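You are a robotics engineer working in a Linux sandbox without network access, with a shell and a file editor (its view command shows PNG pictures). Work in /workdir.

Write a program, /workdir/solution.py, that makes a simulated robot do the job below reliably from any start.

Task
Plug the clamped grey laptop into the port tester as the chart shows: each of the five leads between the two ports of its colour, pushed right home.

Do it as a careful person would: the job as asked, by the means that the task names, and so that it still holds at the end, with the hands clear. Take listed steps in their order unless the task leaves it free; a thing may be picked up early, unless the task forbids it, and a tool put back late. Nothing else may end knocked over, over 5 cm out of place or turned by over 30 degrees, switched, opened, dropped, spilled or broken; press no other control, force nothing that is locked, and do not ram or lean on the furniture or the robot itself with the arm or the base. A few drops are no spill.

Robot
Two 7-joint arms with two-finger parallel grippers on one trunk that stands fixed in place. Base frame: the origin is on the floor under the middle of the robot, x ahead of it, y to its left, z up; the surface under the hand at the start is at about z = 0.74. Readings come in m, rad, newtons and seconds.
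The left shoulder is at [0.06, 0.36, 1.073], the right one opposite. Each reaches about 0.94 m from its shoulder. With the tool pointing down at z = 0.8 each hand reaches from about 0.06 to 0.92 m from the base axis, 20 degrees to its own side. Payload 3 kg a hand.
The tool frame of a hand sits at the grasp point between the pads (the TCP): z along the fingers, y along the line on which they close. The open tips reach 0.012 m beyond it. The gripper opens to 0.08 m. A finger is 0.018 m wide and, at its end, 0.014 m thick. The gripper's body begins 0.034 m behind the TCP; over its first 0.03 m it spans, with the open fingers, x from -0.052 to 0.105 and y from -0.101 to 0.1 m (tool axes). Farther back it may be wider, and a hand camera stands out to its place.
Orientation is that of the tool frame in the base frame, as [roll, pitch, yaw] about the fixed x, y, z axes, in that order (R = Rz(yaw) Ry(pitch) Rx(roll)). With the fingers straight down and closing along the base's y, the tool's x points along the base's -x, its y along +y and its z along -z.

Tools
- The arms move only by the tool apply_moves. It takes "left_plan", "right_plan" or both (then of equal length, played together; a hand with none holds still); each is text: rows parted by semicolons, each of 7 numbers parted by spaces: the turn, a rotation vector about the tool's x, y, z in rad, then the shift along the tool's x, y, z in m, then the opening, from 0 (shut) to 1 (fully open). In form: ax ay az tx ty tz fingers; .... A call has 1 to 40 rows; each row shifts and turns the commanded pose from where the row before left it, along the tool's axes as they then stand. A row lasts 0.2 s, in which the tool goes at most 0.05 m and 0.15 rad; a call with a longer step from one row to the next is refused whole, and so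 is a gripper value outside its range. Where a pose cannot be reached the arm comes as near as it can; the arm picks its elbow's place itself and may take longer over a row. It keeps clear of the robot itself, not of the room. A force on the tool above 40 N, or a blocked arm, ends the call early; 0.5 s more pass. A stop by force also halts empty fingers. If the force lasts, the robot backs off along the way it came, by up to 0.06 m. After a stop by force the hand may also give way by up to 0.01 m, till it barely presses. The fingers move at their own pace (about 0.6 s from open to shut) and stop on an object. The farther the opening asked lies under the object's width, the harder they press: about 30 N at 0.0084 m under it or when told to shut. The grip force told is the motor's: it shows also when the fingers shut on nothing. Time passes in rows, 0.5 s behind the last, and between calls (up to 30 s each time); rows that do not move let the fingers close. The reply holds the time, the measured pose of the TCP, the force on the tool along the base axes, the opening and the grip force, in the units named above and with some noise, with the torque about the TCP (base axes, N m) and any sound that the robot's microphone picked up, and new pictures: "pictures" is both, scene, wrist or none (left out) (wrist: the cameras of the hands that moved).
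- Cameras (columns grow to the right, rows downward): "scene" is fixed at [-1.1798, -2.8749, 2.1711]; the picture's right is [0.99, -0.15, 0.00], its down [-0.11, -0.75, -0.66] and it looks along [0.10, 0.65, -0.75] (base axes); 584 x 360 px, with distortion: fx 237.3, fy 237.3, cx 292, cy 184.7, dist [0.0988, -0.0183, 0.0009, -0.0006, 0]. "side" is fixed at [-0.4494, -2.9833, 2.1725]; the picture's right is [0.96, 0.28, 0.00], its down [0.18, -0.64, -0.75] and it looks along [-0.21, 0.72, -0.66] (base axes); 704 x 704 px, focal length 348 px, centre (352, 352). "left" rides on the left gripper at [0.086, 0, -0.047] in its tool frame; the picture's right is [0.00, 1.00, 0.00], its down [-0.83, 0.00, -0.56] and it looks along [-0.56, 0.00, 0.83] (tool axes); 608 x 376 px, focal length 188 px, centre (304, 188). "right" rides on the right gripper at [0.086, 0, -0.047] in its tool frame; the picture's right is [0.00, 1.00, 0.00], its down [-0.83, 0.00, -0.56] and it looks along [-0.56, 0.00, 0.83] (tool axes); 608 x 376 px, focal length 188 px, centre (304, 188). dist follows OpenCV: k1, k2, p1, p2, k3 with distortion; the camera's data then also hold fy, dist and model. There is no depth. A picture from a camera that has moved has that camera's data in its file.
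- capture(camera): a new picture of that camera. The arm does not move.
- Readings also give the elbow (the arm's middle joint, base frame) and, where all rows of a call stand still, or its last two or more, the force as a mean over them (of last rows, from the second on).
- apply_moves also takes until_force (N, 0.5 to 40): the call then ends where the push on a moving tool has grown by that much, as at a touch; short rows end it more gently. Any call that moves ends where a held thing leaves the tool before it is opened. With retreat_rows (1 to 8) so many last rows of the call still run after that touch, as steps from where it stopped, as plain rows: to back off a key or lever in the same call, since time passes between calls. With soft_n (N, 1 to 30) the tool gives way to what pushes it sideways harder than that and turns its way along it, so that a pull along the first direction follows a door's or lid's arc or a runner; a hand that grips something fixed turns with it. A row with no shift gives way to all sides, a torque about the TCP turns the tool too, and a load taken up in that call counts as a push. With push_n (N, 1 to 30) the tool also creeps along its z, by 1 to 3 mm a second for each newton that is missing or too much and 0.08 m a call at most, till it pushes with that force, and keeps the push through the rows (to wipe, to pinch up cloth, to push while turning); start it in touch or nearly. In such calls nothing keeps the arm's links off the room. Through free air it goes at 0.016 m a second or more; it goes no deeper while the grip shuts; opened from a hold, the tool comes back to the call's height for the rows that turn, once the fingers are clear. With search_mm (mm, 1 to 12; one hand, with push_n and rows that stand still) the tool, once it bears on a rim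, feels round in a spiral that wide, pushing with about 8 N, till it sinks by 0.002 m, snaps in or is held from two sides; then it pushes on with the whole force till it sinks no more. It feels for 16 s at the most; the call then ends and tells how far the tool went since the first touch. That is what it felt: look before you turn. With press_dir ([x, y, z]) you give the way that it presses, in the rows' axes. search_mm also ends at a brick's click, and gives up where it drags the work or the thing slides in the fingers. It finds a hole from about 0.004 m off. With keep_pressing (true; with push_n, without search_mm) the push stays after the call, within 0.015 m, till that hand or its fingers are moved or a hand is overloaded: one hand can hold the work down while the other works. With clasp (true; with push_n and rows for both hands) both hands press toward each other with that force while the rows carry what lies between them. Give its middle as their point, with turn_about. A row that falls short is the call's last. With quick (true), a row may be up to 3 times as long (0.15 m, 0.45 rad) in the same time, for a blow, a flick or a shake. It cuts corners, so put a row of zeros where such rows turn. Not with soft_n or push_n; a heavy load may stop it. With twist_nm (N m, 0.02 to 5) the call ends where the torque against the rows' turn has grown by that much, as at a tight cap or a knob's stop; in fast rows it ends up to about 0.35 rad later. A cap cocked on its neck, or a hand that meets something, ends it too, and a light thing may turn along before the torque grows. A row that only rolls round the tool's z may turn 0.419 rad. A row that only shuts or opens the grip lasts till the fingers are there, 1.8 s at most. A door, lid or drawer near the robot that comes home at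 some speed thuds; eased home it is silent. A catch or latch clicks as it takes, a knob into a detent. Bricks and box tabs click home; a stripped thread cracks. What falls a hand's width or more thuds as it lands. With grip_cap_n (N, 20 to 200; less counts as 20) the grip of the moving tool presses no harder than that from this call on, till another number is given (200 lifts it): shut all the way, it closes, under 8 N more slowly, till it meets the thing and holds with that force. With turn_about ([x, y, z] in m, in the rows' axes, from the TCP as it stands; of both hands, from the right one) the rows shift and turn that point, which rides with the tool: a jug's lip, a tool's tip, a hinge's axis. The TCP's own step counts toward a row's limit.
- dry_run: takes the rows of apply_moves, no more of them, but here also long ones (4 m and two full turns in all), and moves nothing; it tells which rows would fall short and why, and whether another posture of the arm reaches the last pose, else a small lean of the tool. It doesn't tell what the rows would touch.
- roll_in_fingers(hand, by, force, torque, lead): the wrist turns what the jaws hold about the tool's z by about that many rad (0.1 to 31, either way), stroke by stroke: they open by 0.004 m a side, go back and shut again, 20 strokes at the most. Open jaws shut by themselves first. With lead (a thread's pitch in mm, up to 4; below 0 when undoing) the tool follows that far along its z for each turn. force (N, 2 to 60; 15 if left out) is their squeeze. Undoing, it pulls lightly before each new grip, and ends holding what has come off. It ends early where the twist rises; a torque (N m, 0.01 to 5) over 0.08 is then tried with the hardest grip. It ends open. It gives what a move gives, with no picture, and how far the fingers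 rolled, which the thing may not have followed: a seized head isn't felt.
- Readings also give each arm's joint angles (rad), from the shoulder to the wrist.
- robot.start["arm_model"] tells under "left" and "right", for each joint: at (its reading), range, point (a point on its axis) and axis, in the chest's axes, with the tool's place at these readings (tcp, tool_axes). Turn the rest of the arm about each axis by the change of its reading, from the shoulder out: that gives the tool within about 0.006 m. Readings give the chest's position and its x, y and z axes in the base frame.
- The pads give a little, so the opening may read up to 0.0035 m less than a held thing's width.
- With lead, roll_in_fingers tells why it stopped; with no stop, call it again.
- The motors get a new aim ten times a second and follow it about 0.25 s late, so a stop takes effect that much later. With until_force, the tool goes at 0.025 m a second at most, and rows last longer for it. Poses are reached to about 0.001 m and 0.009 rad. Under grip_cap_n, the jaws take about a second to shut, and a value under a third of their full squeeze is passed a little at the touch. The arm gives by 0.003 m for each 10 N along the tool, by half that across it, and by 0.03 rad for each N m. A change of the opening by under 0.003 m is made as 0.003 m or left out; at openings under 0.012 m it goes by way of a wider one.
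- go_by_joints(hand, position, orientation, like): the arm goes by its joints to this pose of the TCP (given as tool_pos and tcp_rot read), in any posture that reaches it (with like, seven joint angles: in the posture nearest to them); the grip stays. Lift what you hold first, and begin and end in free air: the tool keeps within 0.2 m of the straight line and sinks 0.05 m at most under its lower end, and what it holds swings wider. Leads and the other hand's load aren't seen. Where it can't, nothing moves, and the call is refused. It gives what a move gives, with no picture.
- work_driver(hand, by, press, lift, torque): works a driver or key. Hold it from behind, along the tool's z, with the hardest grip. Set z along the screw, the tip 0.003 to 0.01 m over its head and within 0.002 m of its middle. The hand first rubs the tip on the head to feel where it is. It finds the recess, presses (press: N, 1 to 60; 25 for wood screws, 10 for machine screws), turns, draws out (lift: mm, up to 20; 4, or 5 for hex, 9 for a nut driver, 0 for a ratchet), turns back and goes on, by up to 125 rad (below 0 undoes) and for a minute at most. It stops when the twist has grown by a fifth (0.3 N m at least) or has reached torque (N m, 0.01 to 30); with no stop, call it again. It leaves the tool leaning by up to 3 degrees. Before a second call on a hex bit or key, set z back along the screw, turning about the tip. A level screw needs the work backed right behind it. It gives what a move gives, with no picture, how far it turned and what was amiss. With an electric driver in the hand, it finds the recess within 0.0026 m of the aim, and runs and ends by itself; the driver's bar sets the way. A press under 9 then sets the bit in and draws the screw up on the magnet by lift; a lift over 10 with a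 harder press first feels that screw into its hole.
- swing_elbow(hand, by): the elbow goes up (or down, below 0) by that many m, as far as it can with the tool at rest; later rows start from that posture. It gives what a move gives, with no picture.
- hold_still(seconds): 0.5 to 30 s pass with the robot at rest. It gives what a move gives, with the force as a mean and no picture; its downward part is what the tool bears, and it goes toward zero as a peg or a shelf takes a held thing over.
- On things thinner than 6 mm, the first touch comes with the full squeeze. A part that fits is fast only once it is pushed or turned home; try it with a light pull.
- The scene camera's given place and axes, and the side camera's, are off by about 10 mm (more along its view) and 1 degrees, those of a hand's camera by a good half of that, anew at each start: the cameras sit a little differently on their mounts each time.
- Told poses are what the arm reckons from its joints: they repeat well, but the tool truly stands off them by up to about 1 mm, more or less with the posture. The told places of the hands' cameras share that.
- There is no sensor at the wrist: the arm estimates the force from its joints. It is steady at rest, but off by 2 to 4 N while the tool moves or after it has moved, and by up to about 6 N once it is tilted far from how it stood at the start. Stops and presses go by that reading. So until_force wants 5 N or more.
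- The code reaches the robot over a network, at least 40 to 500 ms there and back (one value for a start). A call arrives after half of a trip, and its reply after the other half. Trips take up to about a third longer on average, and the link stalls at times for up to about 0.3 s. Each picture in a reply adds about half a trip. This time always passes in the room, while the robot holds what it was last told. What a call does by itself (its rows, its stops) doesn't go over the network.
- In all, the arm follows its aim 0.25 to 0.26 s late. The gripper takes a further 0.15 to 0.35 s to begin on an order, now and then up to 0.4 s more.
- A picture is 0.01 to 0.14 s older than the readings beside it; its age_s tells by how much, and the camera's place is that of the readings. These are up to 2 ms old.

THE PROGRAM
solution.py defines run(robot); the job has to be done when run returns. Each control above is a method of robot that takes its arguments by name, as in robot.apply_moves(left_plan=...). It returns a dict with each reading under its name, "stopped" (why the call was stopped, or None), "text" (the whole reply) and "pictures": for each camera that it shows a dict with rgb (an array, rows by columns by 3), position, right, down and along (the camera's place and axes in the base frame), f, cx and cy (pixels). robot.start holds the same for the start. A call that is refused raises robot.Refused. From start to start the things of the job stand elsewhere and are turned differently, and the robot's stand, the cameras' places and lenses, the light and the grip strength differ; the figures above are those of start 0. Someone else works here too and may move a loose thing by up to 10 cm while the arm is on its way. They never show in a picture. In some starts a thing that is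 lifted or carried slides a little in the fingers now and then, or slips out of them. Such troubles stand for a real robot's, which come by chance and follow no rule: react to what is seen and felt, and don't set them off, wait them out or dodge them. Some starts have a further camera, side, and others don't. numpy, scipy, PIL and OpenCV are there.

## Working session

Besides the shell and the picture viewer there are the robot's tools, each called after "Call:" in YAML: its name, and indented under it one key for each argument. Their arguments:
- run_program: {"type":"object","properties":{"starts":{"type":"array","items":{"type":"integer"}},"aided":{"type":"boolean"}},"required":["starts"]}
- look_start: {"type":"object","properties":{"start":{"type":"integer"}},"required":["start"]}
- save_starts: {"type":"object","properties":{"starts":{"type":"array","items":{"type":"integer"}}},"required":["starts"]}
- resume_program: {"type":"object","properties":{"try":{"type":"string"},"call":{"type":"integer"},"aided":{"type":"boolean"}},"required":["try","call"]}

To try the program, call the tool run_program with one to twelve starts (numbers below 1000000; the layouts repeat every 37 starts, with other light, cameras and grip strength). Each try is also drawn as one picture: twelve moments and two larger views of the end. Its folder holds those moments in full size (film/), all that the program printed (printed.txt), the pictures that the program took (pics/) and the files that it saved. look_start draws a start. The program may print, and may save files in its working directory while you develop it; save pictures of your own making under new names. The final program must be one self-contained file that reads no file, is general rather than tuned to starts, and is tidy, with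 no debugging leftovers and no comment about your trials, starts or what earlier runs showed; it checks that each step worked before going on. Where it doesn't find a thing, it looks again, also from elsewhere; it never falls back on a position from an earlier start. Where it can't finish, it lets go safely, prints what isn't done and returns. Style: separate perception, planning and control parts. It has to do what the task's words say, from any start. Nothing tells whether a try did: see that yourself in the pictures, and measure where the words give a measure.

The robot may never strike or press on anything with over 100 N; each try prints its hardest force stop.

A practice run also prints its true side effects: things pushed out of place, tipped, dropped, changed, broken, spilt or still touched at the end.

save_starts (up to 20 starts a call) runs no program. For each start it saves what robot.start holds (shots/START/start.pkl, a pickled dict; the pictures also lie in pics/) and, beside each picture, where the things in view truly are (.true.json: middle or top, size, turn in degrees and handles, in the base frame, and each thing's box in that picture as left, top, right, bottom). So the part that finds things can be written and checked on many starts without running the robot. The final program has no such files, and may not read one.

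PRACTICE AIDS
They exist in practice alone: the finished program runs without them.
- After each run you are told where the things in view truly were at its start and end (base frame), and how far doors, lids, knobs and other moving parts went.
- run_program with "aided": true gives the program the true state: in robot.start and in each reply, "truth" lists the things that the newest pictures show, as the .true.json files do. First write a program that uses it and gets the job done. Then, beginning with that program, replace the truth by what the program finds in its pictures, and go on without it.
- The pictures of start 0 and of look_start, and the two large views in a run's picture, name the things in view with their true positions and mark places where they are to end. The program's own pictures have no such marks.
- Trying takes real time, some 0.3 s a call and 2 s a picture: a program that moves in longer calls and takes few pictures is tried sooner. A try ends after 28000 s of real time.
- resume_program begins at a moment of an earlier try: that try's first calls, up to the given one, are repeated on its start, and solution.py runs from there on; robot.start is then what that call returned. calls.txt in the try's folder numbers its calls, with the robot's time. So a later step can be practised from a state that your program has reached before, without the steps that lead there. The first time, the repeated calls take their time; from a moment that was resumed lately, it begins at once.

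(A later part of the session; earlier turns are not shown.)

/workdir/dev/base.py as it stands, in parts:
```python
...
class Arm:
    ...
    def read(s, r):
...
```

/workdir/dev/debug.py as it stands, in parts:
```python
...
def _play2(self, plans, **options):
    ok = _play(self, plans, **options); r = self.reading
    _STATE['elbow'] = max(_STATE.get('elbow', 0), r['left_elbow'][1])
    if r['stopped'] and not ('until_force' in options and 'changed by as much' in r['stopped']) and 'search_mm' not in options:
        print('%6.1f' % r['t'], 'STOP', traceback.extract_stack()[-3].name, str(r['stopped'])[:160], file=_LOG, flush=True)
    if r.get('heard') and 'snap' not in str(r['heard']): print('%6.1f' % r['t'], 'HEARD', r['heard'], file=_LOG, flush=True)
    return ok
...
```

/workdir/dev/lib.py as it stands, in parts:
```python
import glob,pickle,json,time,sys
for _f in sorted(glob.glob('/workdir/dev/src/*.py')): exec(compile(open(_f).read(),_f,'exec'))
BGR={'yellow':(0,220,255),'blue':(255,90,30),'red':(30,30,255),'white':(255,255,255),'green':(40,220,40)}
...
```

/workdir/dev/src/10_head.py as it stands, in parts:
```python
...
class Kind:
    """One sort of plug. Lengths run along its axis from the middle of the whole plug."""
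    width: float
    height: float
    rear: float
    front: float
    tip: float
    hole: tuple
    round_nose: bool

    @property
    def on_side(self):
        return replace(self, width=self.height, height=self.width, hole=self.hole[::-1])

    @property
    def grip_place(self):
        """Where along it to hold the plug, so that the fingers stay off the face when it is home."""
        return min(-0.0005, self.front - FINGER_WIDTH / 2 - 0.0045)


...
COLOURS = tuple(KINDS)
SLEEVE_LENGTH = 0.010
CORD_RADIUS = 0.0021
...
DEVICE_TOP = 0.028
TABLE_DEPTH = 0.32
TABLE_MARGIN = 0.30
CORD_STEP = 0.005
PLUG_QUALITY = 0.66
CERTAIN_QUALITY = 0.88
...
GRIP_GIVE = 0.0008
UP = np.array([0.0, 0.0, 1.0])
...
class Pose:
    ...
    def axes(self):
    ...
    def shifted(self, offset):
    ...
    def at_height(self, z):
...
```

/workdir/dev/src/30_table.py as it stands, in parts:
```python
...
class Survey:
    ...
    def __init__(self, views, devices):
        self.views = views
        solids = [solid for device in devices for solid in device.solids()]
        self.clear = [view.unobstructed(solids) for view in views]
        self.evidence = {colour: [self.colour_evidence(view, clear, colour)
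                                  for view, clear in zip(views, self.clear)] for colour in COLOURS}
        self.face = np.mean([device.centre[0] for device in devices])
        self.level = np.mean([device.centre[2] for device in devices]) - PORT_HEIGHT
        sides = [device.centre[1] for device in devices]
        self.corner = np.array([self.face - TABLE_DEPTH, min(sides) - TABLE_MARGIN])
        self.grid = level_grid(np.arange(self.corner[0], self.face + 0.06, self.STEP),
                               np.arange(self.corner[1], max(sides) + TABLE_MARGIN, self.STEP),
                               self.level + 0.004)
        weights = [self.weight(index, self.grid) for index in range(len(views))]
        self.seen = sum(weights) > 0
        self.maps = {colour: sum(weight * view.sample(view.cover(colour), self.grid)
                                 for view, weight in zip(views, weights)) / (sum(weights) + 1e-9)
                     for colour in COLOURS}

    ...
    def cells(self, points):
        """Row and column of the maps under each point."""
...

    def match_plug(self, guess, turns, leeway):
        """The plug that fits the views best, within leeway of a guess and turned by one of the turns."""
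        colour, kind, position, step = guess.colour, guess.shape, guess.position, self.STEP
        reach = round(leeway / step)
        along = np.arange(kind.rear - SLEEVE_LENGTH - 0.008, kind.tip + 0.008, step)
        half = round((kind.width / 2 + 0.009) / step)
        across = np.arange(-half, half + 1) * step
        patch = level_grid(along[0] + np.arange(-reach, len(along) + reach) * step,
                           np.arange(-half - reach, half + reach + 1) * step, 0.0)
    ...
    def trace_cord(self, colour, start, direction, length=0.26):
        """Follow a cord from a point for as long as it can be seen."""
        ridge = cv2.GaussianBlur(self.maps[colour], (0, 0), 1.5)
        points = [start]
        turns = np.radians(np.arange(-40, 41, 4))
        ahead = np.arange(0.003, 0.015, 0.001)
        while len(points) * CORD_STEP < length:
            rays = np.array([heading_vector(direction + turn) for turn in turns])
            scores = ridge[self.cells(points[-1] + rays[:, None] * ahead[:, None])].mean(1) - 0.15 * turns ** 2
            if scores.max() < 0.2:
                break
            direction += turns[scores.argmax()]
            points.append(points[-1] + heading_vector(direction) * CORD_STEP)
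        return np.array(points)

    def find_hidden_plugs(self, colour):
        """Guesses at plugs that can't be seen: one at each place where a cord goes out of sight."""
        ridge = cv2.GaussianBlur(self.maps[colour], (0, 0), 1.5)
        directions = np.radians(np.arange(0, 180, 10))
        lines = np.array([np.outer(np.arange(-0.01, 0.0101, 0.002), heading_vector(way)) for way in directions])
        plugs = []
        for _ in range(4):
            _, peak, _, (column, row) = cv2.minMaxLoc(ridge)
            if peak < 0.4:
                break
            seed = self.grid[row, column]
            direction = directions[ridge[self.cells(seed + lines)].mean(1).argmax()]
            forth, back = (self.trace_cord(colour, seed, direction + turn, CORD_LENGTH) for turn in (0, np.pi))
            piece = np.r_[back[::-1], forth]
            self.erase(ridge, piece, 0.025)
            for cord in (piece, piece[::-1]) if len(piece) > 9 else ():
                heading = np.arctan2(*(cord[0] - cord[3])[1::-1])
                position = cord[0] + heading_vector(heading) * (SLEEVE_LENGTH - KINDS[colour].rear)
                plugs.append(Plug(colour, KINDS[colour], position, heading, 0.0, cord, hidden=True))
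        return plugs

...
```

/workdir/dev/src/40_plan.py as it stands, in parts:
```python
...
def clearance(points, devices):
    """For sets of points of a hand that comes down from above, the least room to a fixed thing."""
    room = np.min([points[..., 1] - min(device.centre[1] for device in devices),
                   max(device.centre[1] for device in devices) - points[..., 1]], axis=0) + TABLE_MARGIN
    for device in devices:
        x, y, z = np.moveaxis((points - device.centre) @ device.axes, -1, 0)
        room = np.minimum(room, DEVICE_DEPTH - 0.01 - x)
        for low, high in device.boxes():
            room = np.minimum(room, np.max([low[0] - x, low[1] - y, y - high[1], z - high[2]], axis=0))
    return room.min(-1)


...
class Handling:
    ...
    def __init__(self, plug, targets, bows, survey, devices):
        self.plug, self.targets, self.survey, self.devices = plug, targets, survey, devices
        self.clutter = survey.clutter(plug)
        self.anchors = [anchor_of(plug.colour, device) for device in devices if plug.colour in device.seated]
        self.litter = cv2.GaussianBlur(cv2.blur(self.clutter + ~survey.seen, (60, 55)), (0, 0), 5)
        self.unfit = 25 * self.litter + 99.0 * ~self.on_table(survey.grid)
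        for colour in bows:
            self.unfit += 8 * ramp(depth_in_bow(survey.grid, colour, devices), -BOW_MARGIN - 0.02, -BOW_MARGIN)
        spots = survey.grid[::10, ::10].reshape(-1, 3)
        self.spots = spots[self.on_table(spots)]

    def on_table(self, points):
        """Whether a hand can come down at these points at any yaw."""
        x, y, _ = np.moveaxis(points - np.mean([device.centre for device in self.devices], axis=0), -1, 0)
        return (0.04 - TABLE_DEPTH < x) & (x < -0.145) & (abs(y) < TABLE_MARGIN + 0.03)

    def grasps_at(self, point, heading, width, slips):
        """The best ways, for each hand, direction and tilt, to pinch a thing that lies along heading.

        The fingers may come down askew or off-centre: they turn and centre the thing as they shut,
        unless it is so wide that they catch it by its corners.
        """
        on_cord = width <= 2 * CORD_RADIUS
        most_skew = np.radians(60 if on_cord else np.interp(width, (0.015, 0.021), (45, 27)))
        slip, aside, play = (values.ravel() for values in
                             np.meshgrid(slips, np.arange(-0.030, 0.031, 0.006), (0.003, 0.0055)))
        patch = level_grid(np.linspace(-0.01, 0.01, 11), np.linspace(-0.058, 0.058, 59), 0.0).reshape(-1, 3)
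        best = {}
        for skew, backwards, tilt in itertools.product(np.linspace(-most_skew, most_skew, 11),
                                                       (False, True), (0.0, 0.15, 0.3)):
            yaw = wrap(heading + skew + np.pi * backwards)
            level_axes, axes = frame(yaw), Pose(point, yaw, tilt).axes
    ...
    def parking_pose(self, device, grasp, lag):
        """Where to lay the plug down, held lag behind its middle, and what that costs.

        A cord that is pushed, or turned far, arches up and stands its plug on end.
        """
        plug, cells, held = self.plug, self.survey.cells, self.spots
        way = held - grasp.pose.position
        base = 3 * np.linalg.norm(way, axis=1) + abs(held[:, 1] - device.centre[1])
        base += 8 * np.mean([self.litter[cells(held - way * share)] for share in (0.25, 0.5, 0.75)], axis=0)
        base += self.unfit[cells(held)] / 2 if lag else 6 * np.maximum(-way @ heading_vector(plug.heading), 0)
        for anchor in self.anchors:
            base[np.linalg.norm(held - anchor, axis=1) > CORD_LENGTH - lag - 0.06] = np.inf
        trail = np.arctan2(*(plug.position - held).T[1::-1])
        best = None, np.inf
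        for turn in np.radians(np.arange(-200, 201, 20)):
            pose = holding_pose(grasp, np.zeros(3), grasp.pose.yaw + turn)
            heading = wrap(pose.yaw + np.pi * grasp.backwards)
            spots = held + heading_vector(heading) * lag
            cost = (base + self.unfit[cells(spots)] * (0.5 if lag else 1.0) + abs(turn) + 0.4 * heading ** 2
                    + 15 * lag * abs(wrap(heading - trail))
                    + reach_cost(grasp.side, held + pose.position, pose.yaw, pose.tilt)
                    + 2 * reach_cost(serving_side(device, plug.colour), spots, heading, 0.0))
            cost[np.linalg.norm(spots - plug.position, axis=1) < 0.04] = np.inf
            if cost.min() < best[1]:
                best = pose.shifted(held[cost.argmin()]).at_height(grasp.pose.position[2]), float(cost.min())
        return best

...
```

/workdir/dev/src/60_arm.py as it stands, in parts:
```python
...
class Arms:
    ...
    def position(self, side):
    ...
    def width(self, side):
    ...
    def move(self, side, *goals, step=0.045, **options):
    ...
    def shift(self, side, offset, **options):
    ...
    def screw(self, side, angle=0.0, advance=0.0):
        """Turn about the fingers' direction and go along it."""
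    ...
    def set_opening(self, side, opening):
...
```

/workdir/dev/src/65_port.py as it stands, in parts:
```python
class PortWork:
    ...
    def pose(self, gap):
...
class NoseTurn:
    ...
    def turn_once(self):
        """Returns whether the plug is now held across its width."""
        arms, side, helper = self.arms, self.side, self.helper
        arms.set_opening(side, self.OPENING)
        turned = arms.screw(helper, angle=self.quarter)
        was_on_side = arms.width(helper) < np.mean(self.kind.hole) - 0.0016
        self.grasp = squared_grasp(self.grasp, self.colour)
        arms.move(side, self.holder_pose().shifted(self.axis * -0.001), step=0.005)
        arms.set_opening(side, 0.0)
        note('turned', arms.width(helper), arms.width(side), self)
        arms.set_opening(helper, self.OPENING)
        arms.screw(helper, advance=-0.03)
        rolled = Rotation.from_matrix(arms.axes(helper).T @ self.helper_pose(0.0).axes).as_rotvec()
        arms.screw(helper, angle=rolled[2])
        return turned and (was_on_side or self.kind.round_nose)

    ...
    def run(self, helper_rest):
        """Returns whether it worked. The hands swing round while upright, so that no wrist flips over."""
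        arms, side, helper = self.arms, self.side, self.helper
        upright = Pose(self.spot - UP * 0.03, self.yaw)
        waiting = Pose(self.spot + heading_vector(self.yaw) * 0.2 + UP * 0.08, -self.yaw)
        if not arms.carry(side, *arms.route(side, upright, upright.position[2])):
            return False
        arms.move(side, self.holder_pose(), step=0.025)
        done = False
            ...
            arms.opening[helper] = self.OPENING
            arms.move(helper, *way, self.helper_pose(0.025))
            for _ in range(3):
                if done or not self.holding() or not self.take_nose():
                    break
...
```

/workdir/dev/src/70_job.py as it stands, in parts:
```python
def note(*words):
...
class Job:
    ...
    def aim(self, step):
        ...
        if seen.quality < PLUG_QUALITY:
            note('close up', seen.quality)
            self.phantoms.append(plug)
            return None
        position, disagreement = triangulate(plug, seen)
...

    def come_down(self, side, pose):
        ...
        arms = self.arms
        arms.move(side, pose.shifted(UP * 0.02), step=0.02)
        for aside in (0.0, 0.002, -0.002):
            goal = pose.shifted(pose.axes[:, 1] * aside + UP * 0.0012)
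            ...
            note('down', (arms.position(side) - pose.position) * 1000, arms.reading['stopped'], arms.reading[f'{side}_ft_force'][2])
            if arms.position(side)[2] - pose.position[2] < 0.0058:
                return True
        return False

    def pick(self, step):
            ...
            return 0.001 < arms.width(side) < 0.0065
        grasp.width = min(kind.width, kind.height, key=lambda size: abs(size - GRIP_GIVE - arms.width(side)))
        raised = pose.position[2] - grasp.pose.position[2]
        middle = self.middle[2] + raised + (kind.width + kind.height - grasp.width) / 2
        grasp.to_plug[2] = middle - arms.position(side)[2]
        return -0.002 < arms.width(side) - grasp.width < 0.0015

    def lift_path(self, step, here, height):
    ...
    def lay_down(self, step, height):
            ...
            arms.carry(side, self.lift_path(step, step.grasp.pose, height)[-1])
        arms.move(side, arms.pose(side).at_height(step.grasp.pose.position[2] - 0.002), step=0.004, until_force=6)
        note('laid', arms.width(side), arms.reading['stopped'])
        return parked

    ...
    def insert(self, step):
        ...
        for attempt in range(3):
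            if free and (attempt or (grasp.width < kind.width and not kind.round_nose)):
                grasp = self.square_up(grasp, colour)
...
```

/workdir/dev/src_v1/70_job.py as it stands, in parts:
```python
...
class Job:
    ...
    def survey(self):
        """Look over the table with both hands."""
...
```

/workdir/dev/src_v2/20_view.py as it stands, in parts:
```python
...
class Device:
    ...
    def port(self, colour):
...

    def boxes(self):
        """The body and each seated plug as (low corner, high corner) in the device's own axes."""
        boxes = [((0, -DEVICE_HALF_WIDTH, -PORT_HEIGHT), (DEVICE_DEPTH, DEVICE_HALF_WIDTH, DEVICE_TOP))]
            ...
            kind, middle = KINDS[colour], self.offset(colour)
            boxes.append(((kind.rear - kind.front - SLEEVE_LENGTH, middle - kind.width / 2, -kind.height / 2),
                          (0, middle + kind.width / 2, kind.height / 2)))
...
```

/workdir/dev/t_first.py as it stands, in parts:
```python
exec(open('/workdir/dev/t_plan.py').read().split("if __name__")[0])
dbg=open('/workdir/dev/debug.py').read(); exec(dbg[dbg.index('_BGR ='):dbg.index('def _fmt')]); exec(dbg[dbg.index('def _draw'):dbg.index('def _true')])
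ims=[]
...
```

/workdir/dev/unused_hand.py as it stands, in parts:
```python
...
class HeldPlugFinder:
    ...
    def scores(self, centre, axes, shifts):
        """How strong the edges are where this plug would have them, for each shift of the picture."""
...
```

View /workdir/view/a.png

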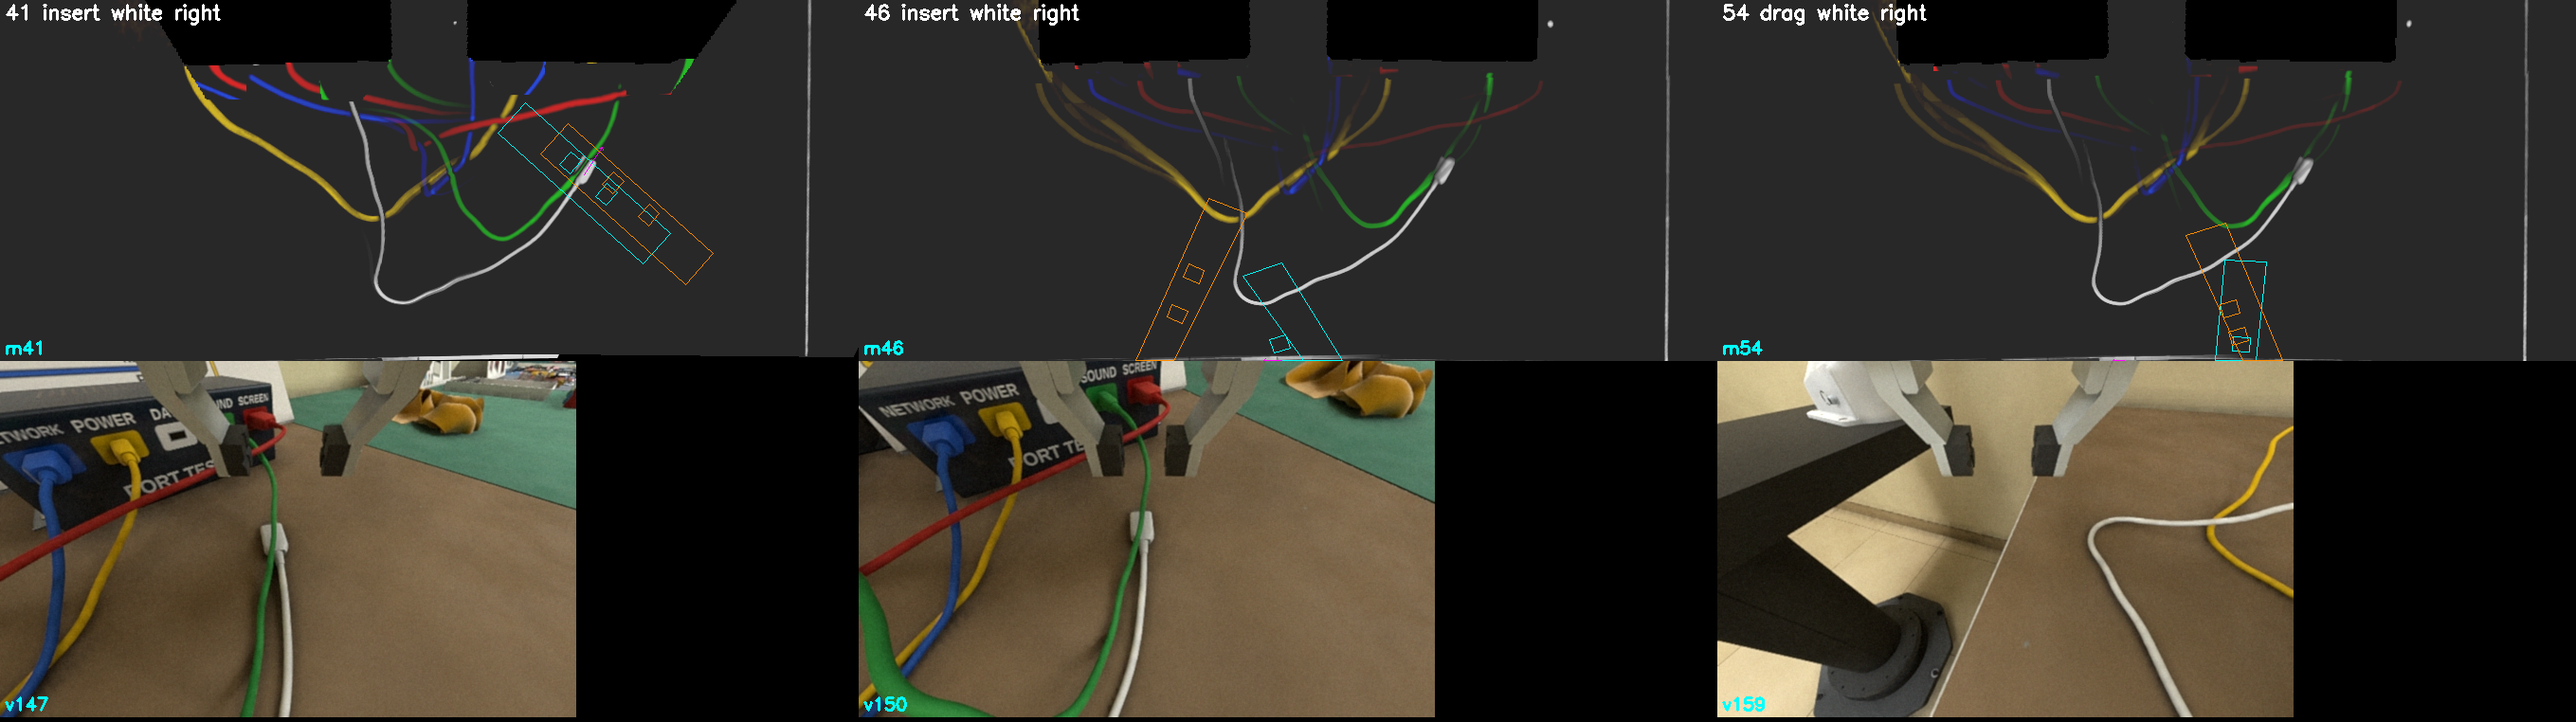

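```bash
cd /workdir; cp -r dev/src dev/src_v3; python3 - <<'E'
import re
def sub(f,a,b,n=1):
    p='/workdir/dev/src/'+f; s=open(p).read(); assert s.count(a)>=1,(f,a); open(p,'w').write(s.replace(a,b) if n==0 else s.replace(a,b,n))
# --- perception
sub('10_head.py','TABLE_DEPTH = 0.32','TABLE_DEPTH = 0.31')
sub('10_head.py','PLUG_QUALITY = 0.66','PHANTOM_QUALITY = 0.45\nPLUG_QUALITY = 0.66')
sub('30_table.py',"""                     for colour in COLOURS}

    @staticmethod""","""                     for colour in COLOURS}
        seams = np.median(cv2.dilate(self.maps['white'], np.ones((1, 11))), axis=0) > 0.15
        self.maps['white'][:, seams] = 0

    @staticmethod""")
sub('30_table.py',"""            if scores.max() < 0.2:
                break
""","""            if scores.max() < 0.2 or not self.covers(points[-1]):
                break
""")
sub('30_table.py',"""    def match_plug(self""","""    def covers(self, point):
        return bool(np.all((self.corner < point[:2]) & (point[:2] < self.grid[-1, -1, :2])))

    def match_plug(self""")
sub('30_table.py',"for _ in range(4):\n            _, peak","for _ in range(6):\n            _, peak")
sub('20_view.py',"boxes.append(((kind.rear - kind.front - SLEEVE_LENGTH, middle","boxes.append(((kind.rear - kind.front - SLEEVE_LENGTH - overhang, middle")
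sub('20_view.py',"""    def boxes(self):
        \"\"\"The body and each seated plug as (low corner, high corner) in the device's own axes.\"\"\"""","""    def boxes(self, overhang=0.0):
        \"\"\"The body, and each seated plug with so much of its cord, as (low, high) in the device's axes.\"\"\"""")
sub('40_plan.py',"for low, high in device.boxes():","for low, high in device.boxes(overhang=0.015):")
sub('40_plan.py',"(45, 27)","(45, 22)")
sub('40_plan.py',"return (0.04 - TABLE_DEPTH < x)","return (0.04 - TABLE_DEPTH < x)")
sub('40_plan.py',"""        self.spots = spots[self.on_table(spots)]
""","""        self.spots = spots[self.on_table(spots)]
        ways = np.linspace(plug.position, self.spots, 80)
        cords = cv2.GaussianBlur(self.clutter, (0, 0), 2)[survey.cells(ways)].mean(0)
        self.crossings = cords * np.linalg.norm(self.spots - plug.position, axis=1) / (2 * CORD_RADIUS)
""")
sub('40_plan.py',"""        base = 3 * np.linalg.norm(way, axis=1) + abs(held[:, 1] - device.centre[1])
        base += 8 * np.mean([self.litter[cells(held - way * share)] for share in (0.25, 0.5, 0.75)], axis=0)
""","""        base = 4 * np.linalg.norm(way, axis=1) + abs(held[:, 1] - device.centre[1]) + 0.7 * self.crossings
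""")
# --- control
sub('70_job.py',"""            note('close up', seen.quality)
            self.phantoms.append(plug)
""","""            note('close up', seen.quality)
            self.phantoms += [plug] * (seen.quality < PHANTOM_QUALITY)
""")
sub('70_job.py',"""        arms.move(side, pose.shifted(UP * 0.02), step=0.02)
        for aside in (0.0, 0.002, -0.002):""","""        if not arms.move(side, pose.shifted(UP * 0.02), step=0.005, until_force=9):
            note('early stop', (arms.position(side) - pose.position) * 1000, arms.reading[f'{side}_ft_force'][2])
            if arms.position(side)[2] - pose.position[2] > 0.028:
                return False
        for aside in (0.0, 0.002, -0.002):""")
sub('70_job.py',"""            if arms.position(side)[2] - pose.position[2] < 0.0058:
                return True
""","""            if arms.position(side)[2] - pose.position[2] < 0.0058:
                return arms.reading[f'{side}_ft_force'][2] < 8 or arms.shift(side, UP * 0.001)
""")
sub('70_job.py',"""        grasp.width = min(kind.width, kind.height, key=lambda size: abs(size - GRIP_GIVE - arms.width(side)))
        raised = pose.position[2] - grasp.pose.position[2]
        middle = self.middle[2] + raised + (kind.width + kind.height - grasp.width) / 2
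        grasp.to_plug[2] = middle - arms.position(side)[2]
        return -0.002 < arms.width(side) - grasp.width < 0.0015
""","""        grasp.width = arms.width(side) + GRIP_GIVE
        upright = kind.height if grasp.width > (kind.width + kind.height) / 2 else kind.width
        raised = pose.position[2] - grasp.pose.position[2]
        grasp.to_plug[2] = self.middle[2] + raised + upright / 2 - arms.position(side)[2]
        return kind.height - 0.0012 < grasp.width < max(kind.width + 0.0023, np.hypot(kind.width, kind.height) - 0.001)
""")
sub('70_job.py',"""        arms.move(side, arms.pose(side).at_height(step.grasp.pose.position[2] - 0.002), step=0.004, until_force=6)
""","""        low = arms.pose(side).at_height(step.grasp.pose.position[2] + 0.0015)
        if arms.move(side, low.shifted(UP * 0.016), step=0.005, until_force=8):
            arms.move(side, low, step=0.002, until_force=6)
""")
sub('70_job.py',"if free and (attempt or (grasp.width < kind.width and not kind.round_nose)):","if free and (attempt or not kind.lies_flat(grasp.width)):")
sub('10_head.py',"""    @property
    def grip_place(self):""","""    def lies_flat(self, held_width):
        \"\"\"Whether a plug that is so wide in the fingers is rolled the right way for its port.\"\"\"
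        return self.round_nose or -(self.width - self.height) / 2 < held_width - self.width < 0.0013

    @property
    def grip_place(self):""")
sub('65_port.py',"""        arms.set_opening(side, self.OPENING)
        turned = arms.screw(helper, angle=self.quarter)
""","""        by_edges = arms.width(side) > self.kind.width + 0.0005
        arms.set_opening(side, self.OPENING)
        turned = arms.screw(helper, angle=self.quarter / (1 + by_edges))
""")
sub('65_port.py',"return turned and (was_on_side or self.kind.round_nose)","return turned and (was_on_side and not by_edges or self.kind.round_nose)")
sub('65_port.py',"for _ in range(3):\n                if done","for _ in range(4):\n                if done")
# debug
p='/workdir/dev/debug.py'; s=open(p).read()
s=s.replace("""    _STATE['elbow'] = max(""","""    if r['left_elbow'][1] > max(0.425, _STATE.get('elbow', 0)): print('%6.1f' % r['t'], 'ELB', round(r['left_elbow'][1], 3), traceback.extract_stack()[-3].name, np.round(r['left_tool_pos'], 2), round(self.pose('left').yaw, 1), file=_LOG, flush=True)
    _STATE['elbow'] = max(""")
open(p,'w').write(s)
E
dev/build.sh dev/debug.py; python3 dev/t_first.py 022_start26:12 022_start26:22 022_start32:12 022_start12:12
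```

```text
022_start26:12 {} [('red', 3), ('green', 5), ('blue', 6), ('yellow', 6), ('white', 7)] ('park', 'yellow', 'right', np.float64(4.3), 36, 116) 3.0s
022_start26:22 {} [('red', 0), ('green', 3), ('white', 3), ('yellow', 4), ('blue', 5)] ('drag', 'red', 'right', 3.6, -78, 2) 1.8s
022_start32:12 {} [('blue', 2), ('yellow', 2), ('red', 4), ('white', 6), ('green', 6)] ('park', 'yellow', 'left', np.float64(3.2), -15, -15) 2.6s
022_start12:12 {} [('yellow', 3), ('blue', 4), ('red', 5), ('white', 7), ('green', 7)] ('drag', 'red', 'left', np.float64(2.8), -86, -86) 2.2s
```

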